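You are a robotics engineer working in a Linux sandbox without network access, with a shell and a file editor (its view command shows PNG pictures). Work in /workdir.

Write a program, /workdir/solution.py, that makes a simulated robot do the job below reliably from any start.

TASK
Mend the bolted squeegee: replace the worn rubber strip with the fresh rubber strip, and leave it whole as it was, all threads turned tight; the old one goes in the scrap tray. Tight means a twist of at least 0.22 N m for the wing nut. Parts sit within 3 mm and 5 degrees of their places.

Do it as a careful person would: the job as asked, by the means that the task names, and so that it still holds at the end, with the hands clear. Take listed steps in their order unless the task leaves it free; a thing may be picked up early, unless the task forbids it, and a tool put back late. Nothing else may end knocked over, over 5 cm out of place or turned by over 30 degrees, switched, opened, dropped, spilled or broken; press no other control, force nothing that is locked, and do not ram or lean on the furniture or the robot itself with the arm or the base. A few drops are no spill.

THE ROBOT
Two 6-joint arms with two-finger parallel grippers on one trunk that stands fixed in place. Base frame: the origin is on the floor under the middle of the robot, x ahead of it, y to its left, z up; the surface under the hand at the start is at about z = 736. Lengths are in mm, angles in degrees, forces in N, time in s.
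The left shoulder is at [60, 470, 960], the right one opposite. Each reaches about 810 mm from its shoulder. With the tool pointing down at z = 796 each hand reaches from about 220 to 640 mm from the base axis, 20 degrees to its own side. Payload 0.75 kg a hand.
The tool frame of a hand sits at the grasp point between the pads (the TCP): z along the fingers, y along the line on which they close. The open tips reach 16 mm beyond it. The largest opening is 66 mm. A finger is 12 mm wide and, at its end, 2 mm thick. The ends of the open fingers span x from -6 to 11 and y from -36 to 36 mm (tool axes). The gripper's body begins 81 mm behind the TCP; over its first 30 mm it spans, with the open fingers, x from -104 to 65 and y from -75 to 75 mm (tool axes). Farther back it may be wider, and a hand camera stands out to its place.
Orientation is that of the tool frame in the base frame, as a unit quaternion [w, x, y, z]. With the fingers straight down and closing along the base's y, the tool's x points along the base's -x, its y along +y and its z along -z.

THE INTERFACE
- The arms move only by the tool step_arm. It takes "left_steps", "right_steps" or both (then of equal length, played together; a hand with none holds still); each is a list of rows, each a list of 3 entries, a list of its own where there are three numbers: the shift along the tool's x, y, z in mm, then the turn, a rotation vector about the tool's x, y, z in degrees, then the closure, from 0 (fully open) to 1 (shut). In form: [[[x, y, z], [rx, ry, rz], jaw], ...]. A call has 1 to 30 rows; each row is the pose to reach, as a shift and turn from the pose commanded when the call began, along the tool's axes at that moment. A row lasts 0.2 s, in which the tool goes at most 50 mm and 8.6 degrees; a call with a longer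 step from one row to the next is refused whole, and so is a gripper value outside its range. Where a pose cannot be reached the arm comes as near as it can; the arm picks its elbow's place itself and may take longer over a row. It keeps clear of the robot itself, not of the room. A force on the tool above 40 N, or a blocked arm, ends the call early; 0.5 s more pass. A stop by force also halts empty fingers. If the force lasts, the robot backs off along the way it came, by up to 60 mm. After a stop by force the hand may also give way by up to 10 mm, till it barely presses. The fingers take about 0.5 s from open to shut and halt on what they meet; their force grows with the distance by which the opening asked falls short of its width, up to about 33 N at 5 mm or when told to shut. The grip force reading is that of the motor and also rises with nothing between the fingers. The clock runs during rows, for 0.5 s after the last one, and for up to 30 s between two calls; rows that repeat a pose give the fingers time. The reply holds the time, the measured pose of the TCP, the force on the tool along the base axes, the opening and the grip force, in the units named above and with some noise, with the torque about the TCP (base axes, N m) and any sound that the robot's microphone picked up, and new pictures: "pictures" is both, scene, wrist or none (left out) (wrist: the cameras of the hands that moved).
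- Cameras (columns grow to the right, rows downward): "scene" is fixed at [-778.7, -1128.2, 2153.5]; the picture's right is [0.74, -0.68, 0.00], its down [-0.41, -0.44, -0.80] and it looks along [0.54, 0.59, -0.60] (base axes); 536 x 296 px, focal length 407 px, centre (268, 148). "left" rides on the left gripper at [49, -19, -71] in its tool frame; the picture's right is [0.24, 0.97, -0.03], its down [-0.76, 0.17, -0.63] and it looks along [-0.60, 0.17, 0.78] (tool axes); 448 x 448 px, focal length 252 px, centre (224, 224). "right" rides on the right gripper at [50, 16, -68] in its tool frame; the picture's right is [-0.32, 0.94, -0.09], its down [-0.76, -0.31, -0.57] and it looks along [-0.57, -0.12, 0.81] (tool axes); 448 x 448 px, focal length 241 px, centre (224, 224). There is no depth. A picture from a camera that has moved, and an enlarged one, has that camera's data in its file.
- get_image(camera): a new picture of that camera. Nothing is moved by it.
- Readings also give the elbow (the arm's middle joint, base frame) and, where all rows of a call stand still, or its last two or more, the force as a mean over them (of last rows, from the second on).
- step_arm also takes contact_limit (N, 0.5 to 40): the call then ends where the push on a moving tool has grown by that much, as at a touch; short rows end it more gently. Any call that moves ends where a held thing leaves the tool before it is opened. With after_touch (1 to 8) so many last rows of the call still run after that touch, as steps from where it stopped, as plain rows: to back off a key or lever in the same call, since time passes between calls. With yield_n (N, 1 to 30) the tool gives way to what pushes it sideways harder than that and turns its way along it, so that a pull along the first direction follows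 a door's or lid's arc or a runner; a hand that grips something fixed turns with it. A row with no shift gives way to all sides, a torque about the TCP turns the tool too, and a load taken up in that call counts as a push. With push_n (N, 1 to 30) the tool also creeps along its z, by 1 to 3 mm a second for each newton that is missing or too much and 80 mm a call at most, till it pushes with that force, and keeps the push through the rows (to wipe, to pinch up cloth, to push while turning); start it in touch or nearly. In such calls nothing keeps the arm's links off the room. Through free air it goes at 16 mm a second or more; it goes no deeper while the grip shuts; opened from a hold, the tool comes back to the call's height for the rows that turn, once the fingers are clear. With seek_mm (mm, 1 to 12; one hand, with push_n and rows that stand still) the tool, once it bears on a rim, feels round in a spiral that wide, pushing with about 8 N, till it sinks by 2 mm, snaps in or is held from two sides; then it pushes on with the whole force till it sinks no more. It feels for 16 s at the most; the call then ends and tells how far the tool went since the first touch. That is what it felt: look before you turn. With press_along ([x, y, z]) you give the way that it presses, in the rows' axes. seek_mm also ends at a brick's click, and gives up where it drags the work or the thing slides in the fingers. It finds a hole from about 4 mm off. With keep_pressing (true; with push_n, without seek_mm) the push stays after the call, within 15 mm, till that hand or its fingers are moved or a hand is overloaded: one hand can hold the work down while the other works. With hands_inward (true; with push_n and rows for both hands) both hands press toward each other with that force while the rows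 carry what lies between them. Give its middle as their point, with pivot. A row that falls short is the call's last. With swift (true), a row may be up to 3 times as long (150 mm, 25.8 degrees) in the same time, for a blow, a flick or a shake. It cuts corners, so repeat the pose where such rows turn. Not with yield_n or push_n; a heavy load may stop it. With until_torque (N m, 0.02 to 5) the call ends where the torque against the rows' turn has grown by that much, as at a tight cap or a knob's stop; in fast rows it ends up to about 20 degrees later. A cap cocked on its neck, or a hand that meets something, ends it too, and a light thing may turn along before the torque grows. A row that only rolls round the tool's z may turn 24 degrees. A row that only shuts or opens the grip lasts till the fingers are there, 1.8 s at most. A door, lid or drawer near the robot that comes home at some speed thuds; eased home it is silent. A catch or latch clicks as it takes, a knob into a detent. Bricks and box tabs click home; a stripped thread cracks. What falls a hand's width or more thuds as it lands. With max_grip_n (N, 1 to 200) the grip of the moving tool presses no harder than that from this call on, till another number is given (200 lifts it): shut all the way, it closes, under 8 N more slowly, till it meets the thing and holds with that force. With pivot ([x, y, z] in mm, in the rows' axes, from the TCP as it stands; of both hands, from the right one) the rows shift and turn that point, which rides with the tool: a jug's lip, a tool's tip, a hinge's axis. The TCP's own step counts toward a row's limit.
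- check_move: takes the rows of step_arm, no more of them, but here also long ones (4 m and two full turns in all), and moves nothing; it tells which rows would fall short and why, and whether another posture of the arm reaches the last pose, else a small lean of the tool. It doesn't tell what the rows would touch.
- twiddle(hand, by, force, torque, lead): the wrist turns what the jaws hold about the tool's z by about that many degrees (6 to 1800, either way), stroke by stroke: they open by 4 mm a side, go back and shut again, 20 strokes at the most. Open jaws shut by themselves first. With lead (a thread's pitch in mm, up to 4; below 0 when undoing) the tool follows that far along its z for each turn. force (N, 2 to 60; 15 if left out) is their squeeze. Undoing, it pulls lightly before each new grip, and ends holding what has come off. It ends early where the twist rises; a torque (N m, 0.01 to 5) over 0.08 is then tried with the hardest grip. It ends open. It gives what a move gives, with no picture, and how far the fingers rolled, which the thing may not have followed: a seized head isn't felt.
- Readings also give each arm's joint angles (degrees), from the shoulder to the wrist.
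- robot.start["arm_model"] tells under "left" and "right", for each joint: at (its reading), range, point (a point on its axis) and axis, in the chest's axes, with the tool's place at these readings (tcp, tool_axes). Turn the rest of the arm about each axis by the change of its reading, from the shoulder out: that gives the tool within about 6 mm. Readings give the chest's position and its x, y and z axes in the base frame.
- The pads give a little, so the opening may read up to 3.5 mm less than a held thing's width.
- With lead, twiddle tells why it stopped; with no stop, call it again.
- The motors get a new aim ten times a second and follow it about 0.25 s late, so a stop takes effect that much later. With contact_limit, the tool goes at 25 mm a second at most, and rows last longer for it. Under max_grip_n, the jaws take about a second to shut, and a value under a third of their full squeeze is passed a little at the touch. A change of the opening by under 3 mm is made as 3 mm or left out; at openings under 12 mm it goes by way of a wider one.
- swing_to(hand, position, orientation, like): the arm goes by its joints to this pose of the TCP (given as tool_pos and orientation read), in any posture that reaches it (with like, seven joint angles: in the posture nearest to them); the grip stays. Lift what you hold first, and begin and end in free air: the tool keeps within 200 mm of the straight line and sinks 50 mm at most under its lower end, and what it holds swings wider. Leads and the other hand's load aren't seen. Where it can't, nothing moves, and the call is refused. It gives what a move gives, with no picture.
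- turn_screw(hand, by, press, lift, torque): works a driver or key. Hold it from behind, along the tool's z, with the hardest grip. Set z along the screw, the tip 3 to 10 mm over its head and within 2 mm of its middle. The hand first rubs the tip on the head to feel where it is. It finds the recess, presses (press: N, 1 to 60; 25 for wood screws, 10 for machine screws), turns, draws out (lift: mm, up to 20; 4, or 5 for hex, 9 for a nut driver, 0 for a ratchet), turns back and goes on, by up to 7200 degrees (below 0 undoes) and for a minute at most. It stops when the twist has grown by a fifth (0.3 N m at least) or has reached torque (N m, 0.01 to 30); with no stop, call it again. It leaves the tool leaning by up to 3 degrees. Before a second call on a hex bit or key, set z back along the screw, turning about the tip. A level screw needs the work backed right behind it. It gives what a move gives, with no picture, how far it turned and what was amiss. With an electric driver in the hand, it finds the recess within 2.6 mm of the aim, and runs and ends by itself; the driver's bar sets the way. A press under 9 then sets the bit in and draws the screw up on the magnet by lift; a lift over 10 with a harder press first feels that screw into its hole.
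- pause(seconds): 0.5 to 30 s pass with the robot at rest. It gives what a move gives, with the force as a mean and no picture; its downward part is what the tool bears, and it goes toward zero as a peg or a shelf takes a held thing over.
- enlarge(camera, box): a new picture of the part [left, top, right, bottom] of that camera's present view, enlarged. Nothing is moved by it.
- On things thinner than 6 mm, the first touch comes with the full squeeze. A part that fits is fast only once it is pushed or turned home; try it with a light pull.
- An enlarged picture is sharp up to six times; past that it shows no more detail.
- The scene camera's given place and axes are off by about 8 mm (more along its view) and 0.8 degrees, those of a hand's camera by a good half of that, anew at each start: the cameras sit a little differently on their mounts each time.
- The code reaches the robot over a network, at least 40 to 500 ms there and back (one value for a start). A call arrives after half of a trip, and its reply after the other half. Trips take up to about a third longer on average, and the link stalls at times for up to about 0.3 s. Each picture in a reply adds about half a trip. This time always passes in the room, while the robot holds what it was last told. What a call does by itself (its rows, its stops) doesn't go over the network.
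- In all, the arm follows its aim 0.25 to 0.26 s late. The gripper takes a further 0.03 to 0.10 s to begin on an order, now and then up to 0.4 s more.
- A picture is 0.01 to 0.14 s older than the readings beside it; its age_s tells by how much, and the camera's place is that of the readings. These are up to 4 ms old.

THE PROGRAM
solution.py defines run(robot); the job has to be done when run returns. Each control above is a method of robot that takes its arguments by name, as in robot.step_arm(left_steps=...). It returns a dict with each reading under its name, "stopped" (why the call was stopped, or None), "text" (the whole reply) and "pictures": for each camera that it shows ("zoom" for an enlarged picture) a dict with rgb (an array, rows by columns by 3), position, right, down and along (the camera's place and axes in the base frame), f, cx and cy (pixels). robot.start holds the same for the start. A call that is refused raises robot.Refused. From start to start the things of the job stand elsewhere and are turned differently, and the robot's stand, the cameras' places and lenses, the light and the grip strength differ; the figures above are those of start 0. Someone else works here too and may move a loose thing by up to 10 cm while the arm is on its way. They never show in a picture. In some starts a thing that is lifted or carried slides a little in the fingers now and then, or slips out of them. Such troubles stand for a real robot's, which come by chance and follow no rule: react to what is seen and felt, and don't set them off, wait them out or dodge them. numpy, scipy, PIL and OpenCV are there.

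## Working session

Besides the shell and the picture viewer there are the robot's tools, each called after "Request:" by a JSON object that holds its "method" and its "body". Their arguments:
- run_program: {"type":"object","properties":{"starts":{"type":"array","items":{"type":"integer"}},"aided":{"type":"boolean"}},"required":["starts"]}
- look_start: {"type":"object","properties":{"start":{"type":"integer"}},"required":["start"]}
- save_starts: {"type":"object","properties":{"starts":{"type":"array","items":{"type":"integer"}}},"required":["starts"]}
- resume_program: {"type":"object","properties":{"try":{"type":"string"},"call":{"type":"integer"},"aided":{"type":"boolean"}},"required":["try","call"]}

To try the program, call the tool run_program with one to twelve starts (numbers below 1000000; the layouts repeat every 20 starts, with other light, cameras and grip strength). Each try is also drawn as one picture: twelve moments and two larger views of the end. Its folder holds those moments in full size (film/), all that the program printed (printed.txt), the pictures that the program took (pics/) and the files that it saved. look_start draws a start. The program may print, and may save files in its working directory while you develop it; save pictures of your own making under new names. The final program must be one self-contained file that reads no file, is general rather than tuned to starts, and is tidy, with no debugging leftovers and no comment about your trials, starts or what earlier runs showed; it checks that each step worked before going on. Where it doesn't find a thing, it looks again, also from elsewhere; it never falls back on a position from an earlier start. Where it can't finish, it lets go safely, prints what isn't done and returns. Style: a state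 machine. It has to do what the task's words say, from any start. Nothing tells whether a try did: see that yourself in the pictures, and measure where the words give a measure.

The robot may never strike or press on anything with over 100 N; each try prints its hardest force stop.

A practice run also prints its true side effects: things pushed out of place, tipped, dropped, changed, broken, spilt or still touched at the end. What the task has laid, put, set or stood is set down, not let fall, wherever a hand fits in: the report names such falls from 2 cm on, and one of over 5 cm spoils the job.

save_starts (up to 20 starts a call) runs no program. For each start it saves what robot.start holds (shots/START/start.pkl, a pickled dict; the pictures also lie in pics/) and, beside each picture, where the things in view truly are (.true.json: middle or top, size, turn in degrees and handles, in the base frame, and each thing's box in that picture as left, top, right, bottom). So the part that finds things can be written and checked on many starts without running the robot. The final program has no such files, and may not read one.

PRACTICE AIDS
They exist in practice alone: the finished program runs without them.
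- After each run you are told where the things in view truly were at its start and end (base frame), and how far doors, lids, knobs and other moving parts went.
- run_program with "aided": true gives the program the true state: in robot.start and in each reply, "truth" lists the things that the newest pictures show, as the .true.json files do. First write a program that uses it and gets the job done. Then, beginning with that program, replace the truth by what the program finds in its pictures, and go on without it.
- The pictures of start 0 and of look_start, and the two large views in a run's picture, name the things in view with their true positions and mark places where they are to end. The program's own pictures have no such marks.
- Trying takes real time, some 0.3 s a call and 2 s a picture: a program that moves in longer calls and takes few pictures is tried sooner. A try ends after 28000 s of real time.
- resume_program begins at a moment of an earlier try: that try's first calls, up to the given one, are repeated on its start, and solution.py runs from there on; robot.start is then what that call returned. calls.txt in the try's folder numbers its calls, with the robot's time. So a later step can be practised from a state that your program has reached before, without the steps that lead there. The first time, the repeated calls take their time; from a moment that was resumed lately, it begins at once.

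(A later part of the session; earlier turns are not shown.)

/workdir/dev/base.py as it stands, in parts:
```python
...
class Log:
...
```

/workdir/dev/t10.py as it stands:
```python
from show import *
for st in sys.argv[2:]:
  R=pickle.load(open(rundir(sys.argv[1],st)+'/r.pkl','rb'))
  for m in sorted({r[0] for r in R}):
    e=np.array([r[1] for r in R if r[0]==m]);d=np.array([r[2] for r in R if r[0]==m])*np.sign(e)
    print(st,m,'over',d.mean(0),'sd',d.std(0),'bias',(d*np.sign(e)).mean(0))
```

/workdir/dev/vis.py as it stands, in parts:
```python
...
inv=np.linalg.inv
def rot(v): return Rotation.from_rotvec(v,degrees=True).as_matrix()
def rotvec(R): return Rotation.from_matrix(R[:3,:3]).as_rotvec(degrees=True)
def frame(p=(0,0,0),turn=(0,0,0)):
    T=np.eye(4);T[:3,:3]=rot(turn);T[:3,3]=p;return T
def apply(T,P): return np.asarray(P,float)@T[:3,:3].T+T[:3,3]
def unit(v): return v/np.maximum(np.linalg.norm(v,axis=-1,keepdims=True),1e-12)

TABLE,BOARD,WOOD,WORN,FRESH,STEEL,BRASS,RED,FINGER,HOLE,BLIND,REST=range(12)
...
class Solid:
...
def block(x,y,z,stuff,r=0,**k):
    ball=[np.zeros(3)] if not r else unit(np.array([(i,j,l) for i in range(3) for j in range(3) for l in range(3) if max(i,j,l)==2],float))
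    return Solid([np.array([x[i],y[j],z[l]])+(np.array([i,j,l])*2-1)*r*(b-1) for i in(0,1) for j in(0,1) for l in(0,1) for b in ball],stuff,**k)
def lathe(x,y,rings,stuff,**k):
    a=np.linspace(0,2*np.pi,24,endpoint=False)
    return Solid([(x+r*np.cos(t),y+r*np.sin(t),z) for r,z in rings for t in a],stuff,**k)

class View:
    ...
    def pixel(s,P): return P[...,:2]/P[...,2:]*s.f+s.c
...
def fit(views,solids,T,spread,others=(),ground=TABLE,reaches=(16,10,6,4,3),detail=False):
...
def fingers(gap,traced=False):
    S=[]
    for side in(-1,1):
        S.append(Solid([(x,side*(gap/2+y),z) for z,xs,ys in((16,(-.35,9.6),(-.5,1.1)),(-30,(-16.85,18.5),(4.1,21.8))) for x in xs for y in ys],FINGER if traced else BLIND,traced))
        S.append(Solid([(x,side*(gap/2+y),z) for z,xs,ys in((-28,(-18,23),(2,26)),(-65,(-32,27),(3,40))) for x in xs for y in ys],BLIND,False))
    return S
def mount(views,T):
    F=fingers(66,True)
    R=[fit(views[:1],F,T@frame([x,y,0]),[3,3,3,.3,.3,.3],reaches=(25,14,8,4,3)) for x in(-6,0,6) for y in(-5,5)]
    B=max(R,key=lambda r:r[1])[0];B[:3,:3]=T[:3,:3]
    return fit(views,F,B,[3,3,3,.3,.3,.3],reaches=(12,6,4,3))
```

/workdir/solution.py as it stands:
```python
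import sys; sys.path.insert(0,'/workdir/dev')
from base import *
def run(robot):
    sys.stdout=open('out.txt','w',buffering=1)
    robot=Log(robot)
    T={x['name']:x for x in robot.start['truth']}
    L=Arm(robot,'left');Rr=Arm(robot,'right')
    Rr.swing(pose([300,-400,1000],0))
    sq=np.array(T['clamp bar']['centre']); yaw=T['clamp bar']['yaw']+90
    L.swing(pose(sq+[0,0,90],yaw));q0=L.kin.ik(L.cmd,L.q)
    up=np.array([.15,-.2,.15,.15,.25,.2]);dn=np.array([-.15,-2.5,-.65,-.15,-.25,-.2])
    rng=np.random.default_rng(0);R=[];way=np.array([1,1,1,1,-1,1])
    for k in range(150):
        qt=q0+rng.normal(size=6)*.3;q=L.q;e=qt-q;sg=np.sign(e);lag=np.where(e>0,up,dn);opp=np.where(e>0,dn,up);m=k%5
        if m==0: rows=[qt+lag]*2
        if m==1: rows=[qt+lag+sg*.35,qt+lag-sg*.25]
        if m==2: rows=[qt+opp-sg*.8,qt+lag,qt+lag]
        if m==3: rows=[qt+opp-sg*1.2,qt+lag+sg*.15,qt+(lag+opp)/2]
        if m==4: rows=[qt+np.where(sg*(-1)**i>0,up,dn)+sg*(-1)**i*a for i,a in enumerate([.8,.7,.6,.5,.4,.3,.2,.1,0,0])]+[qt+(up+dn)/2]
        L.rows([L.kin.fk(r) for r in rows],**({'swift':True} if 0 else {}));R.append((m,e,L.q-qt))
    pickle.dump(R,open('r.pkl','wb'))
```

Request:
{"method": "run_program", "body": {"starts": [0], "aided": true}}

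```text
start 0: the program crashed; ended at 32 s after 22 calls; force stops 0; side effects: none; picture: runs/005_start0/film.png
truly, at the start (base frame, mm): bolted squeegee middle [403.0, 166.0, 756.0], turned -98.0 degrees; fresh rubber strip middle [338.0, 451.0, 758.0], turned -96.0 degrees; clamp bar middle [373.0, 170.0, 761.0], turned -97.0 degrees; wing nut middle [382.0, 241.0, 776.0], turned -98.0 degrees; wing nut middle [373.0, 170.0, 777.0], turned -23.0 degrees; wing nut middle [364.0, 100.0, 777.0], turned -13.0 degrees; worn rubber strip middle [361.0, 172.0, 753.0], turned -97.0 degrees; scrap top [362.0, -98.0, 740.0], turned -108.0 degrees; scrap tray middle [362.0, -98.0, 750.0], turned -108.0 degrees; squeegee parts board middle [445.0, 440.0, 746.0], turned -96.0 degrees; leaflet middle [701.0, 69.0, 869.0], turned -96.0 degrees
truly, at the end (base frame, mm): bolted squeegee middle [403.0, 166.0, 756.0], turned -98.0 degrees; fresh rubber strip middle [338.0, 451.0, 758.0], turned -96.0 degrees; clamp bar middle [373.0, 170.0, 761.0], turned -97.0 degrees; wing nut middle [382.0, 241.0, 776.0], turned -98.0 degrees; wing nut middle [373.0, 170.0, 777.0], turned -23.0 degrees; worn rubber strip middle [361.0, 172.0, 753.0], turned -97.0 degrees; scrap top [362.0, -98.0, 740.0], turned -108.0 degrees; scrap tray middle [362.0, -98.0, 750.0], turned -108.0 degrees; squeegee parts board middle [445.0, 440.0, 746.0], turned -96.0 degrees; leaflet middle [701.0, 69.0, 869.0], turned -96.0 degrees
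Traceback (most recent call last):
  File "solution.py", line 20, in run
    L.rows([L.kin.fk(r) for r in rows],**({'swift':True} if 0 else {}));R.append((m,e,L.q-qt))
    ~~~~~~^^^^^^^^^^^^^^^^^^^^^^^^^^^^^^^^^^^^^^^^^^^^^^^^^^^^^^^^^^^^^
  File "/workdir/dev/base.py", line 69, in rows
    s.last=s.r.step_arm(**{s.h+'_steps':rows},**kw);s.cmd=Ts[-1];s.show();return s.last
           ~~~~~~~~~~~~^^^^^^^^^^^^^^^^^^^^^^^^^^^^
  File "/workdir/dev/base.py", line 42, in f
    t=time.time();o=getattr(s.r,n)(**kw);s.n+=1;s.tag['real']=time.time()-t;pickle.dump((n,kw,o,dict(s.tag)),s.f);s.f.flush();return o
                    ~~~~~~~~~~~~~~^^^^^^
Refused: row 2 steps farther than a row can; nothing moved
```

```bash
cd /workdir/dev; python3 t10.py 5 0
```

```text
Traceback (most recent call last):
  File "/workdir/dev/t10.py", line 3, in <module>
    R=pickle.load(open(rundir(sys.argv[1],st)+'/r.pkl','rb'))
                  ~~~~^^^^^^^^^^^^^^^^^^^^^^^^^^^^^^^^^^^^^^
FileNotFoundError: [Errno 2] No such file or directory: '/workdir/runs/005_start0/r.pkl'
```

```bash
cd /workdir; sed -i "s/L.rows(\[L.kin.fk(r) for r in rows\],.*/try:L.rows([L.kin.fk(r) for r in rows]);R.append((m,e,L.q-qt))\n        except robot.Refused:pass/" solution.py
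```

```text
(no output)
```

Request:
{"method": "run_program", "body": {"starts": [0], "aided": true}}

```text
start 0: the program ran to its end; ended at 218 s after 152 calls; force stops 0; side effects: none; picture: runs/006_start0/film.png
truly, at the start (base frame, mm): bolted squeegee middle [403.0, 166.0, 756.0], turned -98.0 degrees; fresh rubber strip middle [338.0, 451.0, 758.0], turned -96.0 degrees; clamp bar middle [373.0, 170.0, 761.0], turned -97.0 degrees; wing nut middle [382.0, 241.0, 776.0], turned -98.0 degrees; wing nut middle [373.0, 170.0, 777.0], turned -23.0 degrees; wing nut middle [364.0, 100.0, 777.0], turned -13.0 degrees; worn rubber strip middle [361.0, 172.0, 753.0], turned -97.0 degrees; scrap top [362.0, -98.0, 740.0], turned -108.0 degrees; scrap tray middle [362.0, -98.0, 750.0], turned -108.0 degrees; squeegee parts board middle [445.0, 440.0, 746.0], turned -96.0 degrees; leaflet middle [701.0, 69.0, 869.0], turned -96.0 degrees
truly, at the end (base frame, mm): bolted squeegee middle [403.0, 166.0, 756.0], turned -98.0 degrees; fresh rubber strip middle [338.0, 451.0, 758.0], turned -96.0 degrees; clamp bar middle [373.0, 170.0, 761.0], turned -97.0 degrees; wing nut middle [382.0, 241.0, 776.0], turned -98.0 degrees; wing nut middle [373.0, 170.0, 777.0], turned -23.0 degrees; worn rubber strip middle [361.0, 172.0, 753.0], turned -97.0 degrees; scrap top [362.0, -98.0, 740.0], turned -108.0 degrees; scrap tray middle [362.0, -98.0, 750.0], turned -108.0 degrees; squeegee parts board middle [445.0, 440.0, 746.0], turned -96.0 degrees; leaflet middle [701.0, 69.0, 869.0], turned -96.0 degrees
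```

```bash
cd /workdir/dev; python3 t10.py 6 0
```

```text
0 0 over [ 0.06  0.1  -0.07  0.04  0.05  0.03] sd [0.12 0.13 0.16 0.19 0.18 0.22] bias [-0.01 -0.    0.07  0.02 -0.01 -0.01]
0 1 over [ 0.03  0.09 -0.02  0.02  0.04  0.1 ] sd [0.1  0.16 0.18 0.13 0.14 0.16] bias [-0.01 -0.03  0.08  0.02 -0.02 -0.02]
0 2 over [-0.04  0.14 -0.15 -0.    0.02 -0.02] sd [0.09 0.17 0.22 0.13 0.21 0.17] bias [-0.   -0.09  0.16 -0.03 -0.06  0.02]
0 3 over [-0.03 -0.41 -0.34 -0.02 -0.06 -0.03] sd [0.1  0.19 0.24 0.12 0.2  0.17] bias [ 0.   -0.25  0.27 -0.02 -0.03 -0.  ]
0 4 over [-0.02  0.01 -0.01 -0.01 -0.04 -0.04] sd [0.09 0.16 0.2  0.11 0.14 0.14] bias [-0.01 -0.07  0.13  0.03  0.   -0.03]
```

```bash
cd /workdir; cat > dev/core.py <<'E'
from vis import *
from scipy.optimize import least_squares
np.set_printoptions(precision=2,suppress=True,linewidth=200)
JOINTS=[0,1,3,4,5,6]
DOWN=frame(turn=(0,180,0))
def scaled(S,s): return [Solid(x.points*s,x.stuff,x.traced) for x in S]
def moved(S,T,**k): return [Solid(apply(T,x.points),k.get('stuff',x.stuff),k.get('traced',x.traced)) for x in S]
def disc(y,z,r,stuff): return lathe(0,y,[(r,z),(r,z+.03)],stuff)
class Shapes:
    def __init__(m,s):
        m.s=s
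        m.base=scaled([block((-16,76),(-100,100),(0,12),WOOD,2),block((44.5,76),(-100,100),(4,30),WOOD,5.5)],s)
        m.worn=scaled([block((-36,12),(-100,100),(12,21),WORN)],s)
        m.bar=scaled([block((-12,12),(-100,100),(28.95,29),STEEL)],s)
        m.nut=scaled([lathe(0,0,[(7.1,0),(7.1,12)],BRASS),disc(0,12,3.36,HOLE)]+[Solid([(sg*r,t,z) for r,z in((5.2,11.6),(11.4,20.5),(17.05,19.5),(16.5,10.9),(7,1.2)) for t in(-1.95,1.95)],BRASS) for sg in(-1,1)],s)
        m.nutroom=scaled([lathe(0,y,[(8,29),(18,40),(18,52)],BLIND,traced=False) for y in(-70,0,70)],s)
def heading(T): return np.degrees(np.arctan2(T[1,0],T[0,0]))
def error(T,goal): return np.r_[goal[:3,3]-T[:3,3],rotvec(goal[:3,:3]@T[:3,:3].T)]
class Arm:
    def __init__(s,robot,side):
        s.robot=robot;s.side=side;st=robot.start;m=st['arm_model'][side];c=np.array(st['chest position'])
        s.home=np.array(m['at'])[JOINTS];s.points=np.array(m['point'])[JOINTS]+c;s.axes=unit(np.array(m['axis'])[JOINTS])
        s.limits=np.array(m['range'])[JOINTS];s.tip=frame(m['tcp']+c,rotvec(np.array(m['tool_axes']).T))
        s.offsets=np.zeros(6);s.way=np.ones(6);s.opening=66;s.note(st);s.command=s.forward(s.q)
        s.mount=s.mount0=inv(View(st['pictures'][side]).pose)@s.tip
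    def forward(s,q,jacobian=False):
        T=np.eye(4);A=[];P=[]
        for a,p,R in zip(s.axes,s.points,rot(s.axes*(q-s.home)[:,None])):
            A.append(T[:3,:3]@a);P.append(apply(T,p));J=np.eye(4);J[:3,:3]=R;J[:3,3]=p-R@p;T=T@J
        T=T@s.tip
        return (T,np.vstack([np.radians(np.cross(A,T[:3,3]-P)).T,np.transpose(A)])) if jacobian else T
    def solve(s,goal,q):
        q=q+s.offsets
        for _ in range(60):
            T,J=s.forward(q,True);e=error(T,goal)
            if abs(e).max()<1e-3:break
            d=np.linalg.solve(J.T@J+1e-3*np.eye(6),J.T@e);q=q+d*min(1,15/abs(d).max())
        return q-s.offsets
    def note(s,reply):
        s.reply=reply;g=lambda k:np.array(reply[f'{s.side}_{k}'])
        w,x,y,z=g('orientation');read=frame(g('tool_pos'),Rotation.from_quat([x,y,z,w]).as_rotvec(degrees=True))
        q=g('joint angles')[JOINTS];T,J=s.forward(q,True)
        s.q=q+np.linalg.solve(J.T@J+.3*np.eye(6),J.T@error(T,read))
        s.tool=s.forward(s.q+s.offsets);s.gap=float(g('finger_gap'));s.force=g('ft_force');s.torque=g('wrist_torque')
        return reply
    def lead(s,q,way):
        r=np.linalg.norm(s.forward(q)[:2,3]-s.points[0,:2])/1000-.24
        up=np.array([.12,.2-1.8*r,.15,.12,.2,.2]);down=np.array([-.12,-1.3-5.5*r,-.75,-.12,-.2,-.2])
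        return (up+down)/2+way*(up-down)/2
    def send(s,path,**kw):
        poses=[];last=s.command
        for q in path:
            T=s.forward(q);D=inv(last)@T;n=int(max(np.linalg.norm(D[:3,3])/48,np.linalg.norm(rotvec(D))/8.3))+1
            poses+=[last@frame(D[:3,3]*k/n,rotvec(D)*k/n) for k in range(1,n+1)];last=T
        while poses:
            now,poses=poses[:20],poses[20:];rows=[inv(s.command)@T for T in now]
            s.note(s.robot.step_arm(**{s.side+'_steps':[[D[:3,3].tolist(),rotvec(D).tolist(),1-s.opening/66] for D in rows]},**kw));s.command=now[-1]
            if s.reply['stopped']: print('STOPPED',s.reply['stopped'])
    def move(s,goal,step=25,hold=1,**kw):
        e=error(s.tool,goal);n=int(max(np.linalg.norm(e[:3])/step,np.linalg.norm(e[3:])/7))+1;q=s.q;path=[]
        for k in range(1,n+1):
            T=frame(s.tool[:3,3]+e[:3]*k/n,e[3:]*k/n);T[:3,:3]=T[:3,:3]@s.tool[:3,:3]
            new=s.solve(T,q);s.way=np.clip((new-q)*n/.15,-1,1);q=new;path.append(q+s.lead(q,s.way))
        s.send(path+path[-1:]*hold,**kw)
        print(s.robot.n,'move',goal[:3,3],'err',error(s.tool,goal),s.force)
    def settle(s,goal,flat=.4,high=1.,turn=.6,tries=10):
        tol=np.array([flat,flat,high,turn,turn,turn])
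        for k in range(tries):
            e=error(s.tool,goal)/tol
            if max(np.hypot(e[0],e[1]),abs(e[2:]).max())<1:break
            J=s.forward(s.q+s.offsets,True)[1]/tol[:,None];best=None
            for bits in range(1,64):
                use=np.array([bits>>j&1 for j in range(6)],bool);d=np.zeros(6);d[use]=np.linalg.lstsq(J[:,use],e,rcond=None)[0]
                cost=((e-J@d)**2).sum()+((J[:,use]*.09)**2).sum()
                if best is None or cost<best[0]:best=cost,d
            d=best[1];way=np.sign(d);q=s.q+d+s.lead(s.q,way)
            s.send([q+way*.3,q-way*np.array([.12,.25,.25,.15,.2,.2])])
        print(s.robot.n,'settle',k,error(s.tool,goal))
    def swing(s,goal):
        q=s.solve(goal,s.q);T=s.forward(q);x,y,z,w=Rotation.from_matrix(T[:3,:3]).as_quat()
        s.note(s.robot.swing_to(hand=s.side,position=T[:3,3].tolist(),orientation=[w,x,y,z]));s.command=T
    def grip(s,opening,rows=3,**kw):
        s.opening=opening;s.note(s.robot.step_arm(**{s.side+'_steps':[[[0,0,0],[0,0,0],1-opening/66]]*rows},**kw))
        print(s.robot.n,'grip',opening,s.gap,s.reply[s.side+'_finger_force'],s.tool[:3,3],s.reply['stopped'])
    def view(s): return View(s.robot.get_image(camera=s.side)['pictures'][s.side])
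    def zoom(s,view,P,half):
        c=np.clip(view.pixel(P),half,448-half).astype(int)
        return View(s.robot.enlarge(camera=s.side,box=[int(x) for x in(*(c-half),*(c+half))])['pictures']['zoom'])
    @property
    def eye(s): return s.tool@inv(s.mount)
    def blind(s): return [(fingers(s.gap),s.mount)]
    def find_fingers(s):
        v=s.view();X=mount([v],s.mount)[0]
        s.mount,q,sd=mount([v]+[s.zoom(v,apply(X,(2,y,4)),56) for y in(-36,36)],s.mount);print('mount',q,(inv(s.mount0)@s.mount)[:3,3])
def level(T): return frame(T[:3,3],(0,0,heading(T)))
def calibrate(arm,sights,W):
    def res(x):
        out=[]
        for q,T in sights:
            T=T.copy();T[:3,3]*=1+x[6]/100
            out.append(error(arm.forward(q+x[:6])@inv(arm.mount)@T,W@frame(x[7:10],(0,0,x[10])))/[.5,.5,.5,.25,.35,.25])
        return np.r_[np.ravel(out),x[:6]/[.3,.5,.7,1,1.2,3],x[6]/8]
    r=least_squares(res,np.zeros(11),loss='soft_l1');print('cal',r.x,r.fun[:-7].std())
    arm.offsets=r.x[:6];return 1+r.x[6]/100,W@frame(r.x[7:10],(0,0,r.x[10]))
def over(W,p,yaw,pitch=0): return W@frame(p,(0,0,yaw))@frame(turn=(0,pitch,0))@DOWN
def see(arm,views,solids,W,spread=(8,8,4,2,2,4),others=(),ground=TABLE,reaches=(20,12,7,4,3)):
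    C=inv(arm.eye);T,q,sd=fit(views,solids,C@W,spread,arm.blind()+[(s,C@P) for s,P in others],ground,reaches);N=arm.eye@T
    print('  see',round(q,2),N[:3,3],rotvec(inv(level(N))@N)[:2],round(heading(N),2),'sd',sd);return N,q
def see_nut(arm,v,M,S,k):
    C=inv(arm.eye);oth=arm.blind()+[(M.base+M.worn+M.bar,C@S)];N=S@frame(np.array([0,70*k,30])*M.s)
    z=arm.zoom(v,apply(C@N,(0,0,10)),60)
    R=[fit([v],M.nut,C@N@frame(turn=(0,0,a)),(.5,.5,2,.3,.3,15),oth,TABLE,(8,5,3)) for a in range(0,180,20)]
    T=max(R,key=lambda r:r[1])[0]
    return see(arm,[z],M.nut,arm.eye@T,(1,1,2,.3,.3,8),[(M.base+M.worn+M.bar,S)],reaches=(14,8,4,3))
def truth(reply,name): return [x for x in reply.get('truth',[]) if x['name']==name]
E
cat > solution.py <<'E'
import sys; sys.path.insert(0,'/workdir/dev')
from base import Log
from core import *
import pickle
def run(robot):
    sys.stdout=open('out.txt','w',buffering=1)
    robot=Log(robot)
    b=truth(robot.start,'clamp bar')[0];S=frame(np.array(b['centre'])-[0,0,25],(0,0,b['yaw']+90));M=Shapes(1)
    L=Arm(robot,'left');R=Arm(robot,'right');R.swing(frame([250,-450,1000])@DOWN)
    L.swing(over(S,(10,0,150),0,10));L.find_fingers();sights=[]
    for p,yaw,pitch in(((10,0,150),0,10),((0,-60,95),0,0),((0,-30,95),-70,0),((0,60,95),-70,0),((0,60,95),20,0),((0,0,90),0,0)):
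        L.move(over(S,p,yaw,pitch));v=L.view();N,q=see(L,[v],M.base+M.worn+M.bar+M.nutroom,S,reaches=(30,20,12,7,4,3));sights.append((L.q,inv(L.eye)@N));S=level(N)
    s,S=calibrate(L,sights,S);M=Shapes(s);print('true s',b['size'][0]/200)
    S,q=see(L,[v],M.base+M.worn+M.bar+M.nutroom,S);N,q=see_nut(L,v,M,S,0);print(truth(robot.start,'wing nut'))
    N=level(N);G=[over(N,(0,0,10*s+16),y)@frame([-2.5,0,0]) for y in(90,-90)]
    G=min(G,key=lambda g:abs(L.solve(g,L.q)[5]+40))
    L.opening=46;L.move(frame([0,0,25])@G);L.settle(frame([0,0,20])@G,1,2,1)
    v=L.view();z=L.zoom(v,apply(inv(L.eye)@N,(0,0,10)),70);S,q=see(L,[v],M.base+M.worn+M.bar+M.nutroom,S)
    N2,q=see(L,[z],M.nut,N,(2,2,.5,.3,.3,4),[(M.base+M.worn+M.bar,S)]);G=level(N2)@inv(N)@G;N=level(N2)
    L.move(G,step=6);L.settle(G)
    v=L.view();z=L.zoom(v,apply(inv(L.eye)@N,(0,0,10)),70);see(L,[z],M.nut,N,(2,2,.5,.3,.3,4),[(M.base+M.worn+M.bar,S)])
    pickle.dump((robot.n,L.offsets,L.mount,L.command,s,S,N),open('state.pkl','wb'))
    L.grip(0);v=L.view();z=L.zoom(v,apply(inv(L.eye)@N,(0,0,10)),70);see(L,[z],M.nut,N,(2,2,.5,.3,.3,4),[(M.base+M.worn+M.bar,S)])
    for by in(-90,-360,-360):
        print(L.q);o=L.note(robot.twiddle(hand='left',by=by,lead=-1.0));print(o['text'][:700]);print(L.tool[:3,3])
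        o=robot.get_image(camera='left');print([(x['centre'],x['yaw']) for x in truth(o,'wing nut')+truth(o,'clamp bar')])
E
```

```text
(no output)
```

Request:
{"method": "run_program", "body": {"starts": [4], "aided": true}}

```text
start 4: the program ran to its end; ended at 33 s after 34 calls; force stops 0; side effects: the hand isn't clear of sq handle; picture: runs/007_start4/film.png
truly, at the start (base frame, mm): bolted squeegee middle [380.0, 146.0, 760.0], turned -84.0 degrees; fresh rubber strip middle [417.0, 387.0, 762.0], turned -93.0 degrees; clamp bar middle [352.0, 143.0, 764.0], turned -84.0 degrees; wing nut middle [352.0, 143.0, 778.0], turned 74.0 degrees; wing nut middle [359.0, 77.0, 778.0], turned -84.0 degrees; worn rubber strip middle [341.0, 142.0, 756.0], turned -84.0 degrees; scrap top [459.0, -194.0, 744.0], turned -106.0 degrees; squeegee parts board middle [516.0, 381.0, 750.0], turned -93.0 degrees; scrap tray middle [459.0, -194.0, 755.0], turned -106.0 degrees; leaflet middle [781.0, 123.0, 873.0], turned -93.0 degrees
truly, at the end (base frame, mm): bolted squeegee middle [378.0, 169.0, 760.0], turned -86.0 degrees; fresh rubber strip middle [417.0, 387.0, 762.0], turned -93.0 degrees; clamp bar middle [350.0, 167.0, 764.0], turned -86.0 degrees; wing nut middle [345.0, 233.0, 778.0], turned -86.0 degrees; wing nut middle [350.0, 167.0, 778.0], turned 93.0 degrees; wing nut middle [354.0, 101.0, 778.0], turned -86.0 degrees; worn rubber strip middle [338.0, 166.0, 756.0], turned -86.0 degrees; scrap top [459.0, -194.0, 744.0], turned -106.0 degrees; squeegee parts board middle [516.0, 381.0, 750.0], turned -93.0 degrees; scrap tray middle [459.0, -194.0, 755.0], turned -106.0 degrees; leaflet middle [781.0, 123.0,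 873.0], turned -93.0 degrees
```

```bash
cd /workdir; grep -v '^right_\|elbow\|orientation\|^chest' runs/007_start4/out.txt | cut -c1-330
```

```text
mount 0.9784172661870504 [-1.22 -3.51 -4.84]
6 move [361.95 144.05 889.  ] err [ 0.14 -0.55  1.3  -0.2  -0.13 -0.18] [ 7.6 -6.5 -2.2]
  see 0.95 [358.39 144.1  723.95] [-0.08 -1.74] 0.09 sd [0.32 0.48 0.78 0.75 0.71 0.16]
8 move [358.49  84.1  818.95] err [-0.21 -0.5   0.05  0.1  -0.12 -0.25] [-9.3 13.3  2.8]
  see 0.93 [363.04 144.84 729.32] [ 0.65 -2.25] -0.36 sd [0.19 0.19 0.33 0.31 0.32 0.12]
10 move [362.86 114.84 824.32] err [-0.35 -0.95  0.72 -0.05  0.11  0.02] [ 10.5 -11.   -4.7]
  see 0.98 [358.31 140.83 728.69] [ 0.72 -2.31] -0.39 sd [0.15 0.4  0.36 0.33 0.34 0.14]
12 move [358.72 200.83 823.69] err [ 1.43  0.62  1.09 -0.16 -0.25 -0.2 ] [ 10.7 -11.4  -5.4]
  see 0.93 [348.94 136.61 727.85] [ 0.83 -2.13] -0.68 sd [0.23 0.17 0.52 0.23 0.48 0.12]
14 move [349.65 196.61 822.85] err [ 0.34 -0.39  1.15 -0.26  0.05 -0.02] [ 7.1 -6.3 -6.9]
  see 0.99 [349.72 139.32 728.46] [ 0.98 -1.77] -0.71 sd [0.62 0.66 1.18 0.82 0.68 0.27]
16 move [349.72 139.32 818.46] err [-0.28 -0.67  0.66  0.18 -0.21 -0.02] [-8.7 11.1  2.4]
  see 0.98 [357.   141.23 729.23] [ 0.7  -2.11] -0.5 sd [0.13 0.36 0.23 0.36 0.21 0.11]
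cal [  0.    -0.19   0.57   2.41   0.25   4.47  -5.19 -13.44  -3.14   7.19   5.85] 0.5418826489145466
true s 0.945
  see 0.98 [353.99 140.68 737.25] [ 0.72 -2.1 ] -0.49 sd [0.12 0.35 0.22 0.36 0.21 0.11]
  see 0.89 [353.36 140.38 764.7 ] [-1.68 -1.43] 67.4 sd [0.13 0.18 0.42 0.24 0.28 0.25]
[{'name': 'wing nut', 'centre': [352.0, 143.0, 778.0], 'size': [32.0, 13.0, 20.0], 'yaw': 74.0, 'tilt': 0, 'foot_top_z': [768.0, 788.0]}, {'name': 'wing nut', 'centre': [359.0, 77.0, 778.0], 'size': [32.0, 13.0, 20.0], 'yaw': -84.0, 'tilt': 0, 'foot_top_z': [768.0, 788.0]}]
19 move [355.67 139.42 815.18] err [-0.07  0.01  0.44 -0.02  0.07  0.09] [-10.3  11.    1.8]
20 settle 1 [ 0.82 -0.42  1.19 -0.35 -0.28  0.08]
  see 1.0 [343.65 138.29 736.44] [ 0.01 -0.34] 5.29 sd [0.17 0.35 0.26 0.34 0.22 0.17]
  see 0.06 [354.86 141.16 764.75] [ 0. -0.] 66.97 sd [0.16 0.25 0.46 0.29 0.29 1.01]
23 move [357.16 140.19 790.23] err [ 0.02 -0.05  0.16  0.04  0.03  0.17] [ 2.1 -3.6  4.9]
23 settle 0 [ 0.02 -0.05  0.16  0.04  0.03  0.17]
  see 0.09 [355.57 141.37 764.72] [-0.01  0.03] 68.07 sd [0.11 0.25 0.41 0.29 0.28 0.82]
26 grip 0 0.0 19.0 [356.64 140.33 789.17] None
  see 0.35 [357.24 141.52 764.81] [-0.01 -0.  ] 65.51 sd [0.24 0.35 0.49 0.3  0.3  2.18]
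[47.98 32.97 96.23 -2.32 50.27 20.11]
t: 27.8
left_tool_pos: [364.3, 141.5, 790.1]
left_ft_force: [-1.7, 1.2, 3.3]
left_mean force: [-2.3, 1.57, 3.59]
left_wrist_torque: [-0.18, -0.18, 0.03]
left_finger_gap: 0.0
left_finger_force: 18.6
left_joint angles: [48.0, 33.0, 0.0, 96.2, -2.3, 50.3, 20.2]
[356.64 140.33 789.17]
[([345.0, 233.0, 778.0], -86.0), ([350.0, 167.0, 778.0], 93.0), ([354.0, 101.0, 778.0], -86.0), ([350.0, 167.0, 764.0], -86.0)]
[47.98 32.97 96.23 -2.32 50.27 20.11]
t: 30.2
left_tool_pos: [364.3, 141.5, 790.1]
left_ft_force: [-1.4, 1.4, 4.5]
left_mean force: [-2.11, 1.39, 3.72]
left_wrist_torque: [-0.18, -0.15, -0.03]
left_finger_gap: 0.0
left_finger_force: 18.3
left_joint angles: [48.0, 33.0, 0.0, 96.2, -2.3, 50.3, 20.2]
[356.64 140.33 789.17]
[([345.0, 233.0, 778.0], -86.0), ([350.0, 167.0, 778.0], 93.0), ([354.0, 101.0, 778.0], -86.0), ([350.0, 167.0, 764.0], -86.0)]
[47.98 32.97 96.23 -2.32 50.27 20.11]
t: 32.6
left_tool_pos: [364.3, 141.5, 790.1]
left_ft_force: [-2.7, 1.6, 3.4]
left_mean force: [-2.08, 1.33, 3.63]
left_wrist_torque: [-0.2, -0.17, 0.03]
left_finger_gap: 0.0
left_finger_force: 18.0
left_joint angles: [48.0, 33.0, 0.0, 96.2, -2.3, 50.3, 20.2]
[356.64 140.33 789.17]
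[([345.0, 233.0, 778.0], -86.0), ([350.0, 167.0, 778.0], 93.0), ([354.0, 101.0, 778.0], -86.0), ([350.0, 167.0, 764.0], -86.0)]
```

```bash
cd /workdir; sed -i 's/    arm.offsets=r.x\[:6\];return/    arm.offsets=r.x[:6];arm.note(arm.reply);return/' dev/core.py
```

```text
(no output)
```

Request:
{"method": "run_program", "body": {"starts": [4], "aided": true}}

```text
start 4: the program ran to its end; ended at 104 s after 38 calls; force stops 0; side effects: sq nut1 is still touched; picture: runs/008_start4/film.png
truly, at the start (base frame, mm): bolted squeegee middle [380.0, 146.0, 760.0], turned -84.0 degrees; fresh rubber strip middle [417.0, 387.0, 762.0], turned -93.0 degrees; clamp bar middle [352.0, 143.0, 764.0], turned -84.0 degrees; wing nut middle [352.0, 143.0, 778.0], turned 74.0 degrees; wing nut middle [359.0, 77.0, 778.0], turned -84.0 degrees; worn rubber strip middle [341.0, 142.0, 756.0], turned -84.0 degrees; scrap top [459.0, -194.0, 744.0], turned -106.0 degrees; squeegee parts board middle [516.0, 381.0, 750.0], turned -93.0 degrees; scrap tray middle [459.0, -194.0, 755.0], turned -106.0 degrees; leaflet middle [781.0, 123.0, 873.0], turned -93.0 degrees
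truly, at the end (base frame, mm): bolted squeegee middle [392.0, 145.0, 759.0], turned -85.0 degrees; fresh rubber strip middle [417.0, 387.0, 762.0], turned -93.0 degrees; clamp bar middle [363.0, 142.0, 764.0], turned -85.0 degrees; wing nut middle [358.0, 208.0, 778.0], turned -85.0 degrees; wing nut middle [364.0, 142.0, 778.0], turned 149.0 degrees; wing nut middle [369.0, 76.0, 778.0], turned -85.0 degrees; worn rubber strip middle [352.0, 141.0, 756.0], turned -85.0 degrees; scrap top [459.0, -194.0, 744.0], turned -106.0 degrees; squeegee parts board middle [516.0, 381.0, 750.0], turned -93.0 degrees; scrap tray middle [459.0, -194.0, 755.0], turned -106.0 degrees; leaflet middle [781.0, 123.0, 873.0], turned -93.0 degrees
```

```bash
cd /workdir; grep -v '^right_\|elbow\|orientation\|^chest\|_force:\|name' runs/008_start4/out.txt | tail -n +14| cut -c1-330; python3 dev/show.py 8 4 4 380 21-30
```

```text
cal [  0.    -0.31   0.64   2.38   0.27   4.46  -5.1  -13.5   -2.92   7.84   5.86] 0.6241657918753092
true s 0.945
  see 0.98 [343.55 138.54 736.69] [ 0.07 -0.21] 5.38 sd [0.12 0.35 0.22 0.36 0.22 0.12]
  see 0.9 [343.72 138.58 764.38] [-0.17 -0.09] 73.12 sd [0.1  0.12 0.32 0.22 0.26 0.22]
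19 move [346.11 137.85 814.87] err [ 0.03 -0.52  0.64  0.03 -0.25 -0.06] [ 1.5 -2.5  5.6]
21 settle 2 [-0.82  0.12  0.84  0.06 -0.02 -0.06]
  see 0.97 [343.52 138.72 736.95] [ 0.05 -0.33] 5.26 sd [0.11 0.35 0.19 0.33 0.2  0.1 ]
  see 0.88 [343.65 138.59 764.53] [-0.04 -0.02] 72.62 sd [0.07 0.13 0.26 0.23 0.25 0.28]
24 move [346.04 137.84 790.02] err [ 0.16 -1.74  1.05 -0.32 -0.36 -0.2 ] [-0.3  0.2  5.5]
27 settle 3 [-0.17 -0.27  0.76  0.02 -0.14 -0.07]
  see 0.82 [343.7  138.61 764.92] [-0.08 -0.07] 73.22 sd [0.05 0.11 0.18 0.23 0.24 0.36]
30 grip 0 30.9 33.3 [346.12 138.   789.26] None
  see 0.81 [343.84 138.95 764.81] [0.01 0.01] 72.74 sd [0.06 0.15 0.26 0.24 0.25 0.36]
[49.12 32.34 97.59 -2.05 49.61 27.19]
t: 36.8
left_tool_pos: [354.3, 138.7, 789.5]
left_mean force: [6.23, -7.53, -1.34]
left_wrist_torque: [0.3, 0.17, -0.11]
left_finger_gap: 48.3
left_joint angles: [49.1, 32.4, 0.0, 97.6, -2.2, 49.5, 116.8]
[346.61 137.93 789.24]
[([346.0, 207.0, 778.0], -84.0), ([354.0, 141.0, 779.0], 163.0), ([361.0, 75.0, 778.0], -84.0), ([353.0, 141.0, 764.0], -84.0)]
[ 49.16  32.35  97.58  -2.22  49.5  116.86]
t: 70.0
left_tool_pos: [355.1, 140.5, 787.7]
left_mean force: [-2.6, 3.89, 2.63]
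left_wrist_torque: [0.17, 0.25, 0.03]
left_finger_gap: 11.9
left_joint angles: [48.6, 32.4, 0.0, 98.0, -1.3, 48.8, 173.9]
[347.48 139.64 787.52]
[([360.0, 139.0, 778.0], 149.0), ([366.0, 74.0, 778.0], -85.0), ([360.0, 139.0, 764.0], -85.0)]
[ 48.61  32.36  97.98  -1.32  48.87 173.89]
t: 103.5
left_tool_pos: [358.2, 144.6, 787.6]
left_mean force: [-0.42, 0.63, 0.34]
left_wrist_torque: [-0.13, -0.14, -0.2]
left_finger_gap: 11.9
left_joint angles: [47.5, 32.3, 0.0, 98.0, 0.2, 48.9, 173.9]
[350.66 143.49 787.55]
[([364.0, 142.0, 778.0], 149.0), ([369.0, 76.0, 778.0], -85.0), ([363.0, 142.0, 764.0], -85.0)]
```

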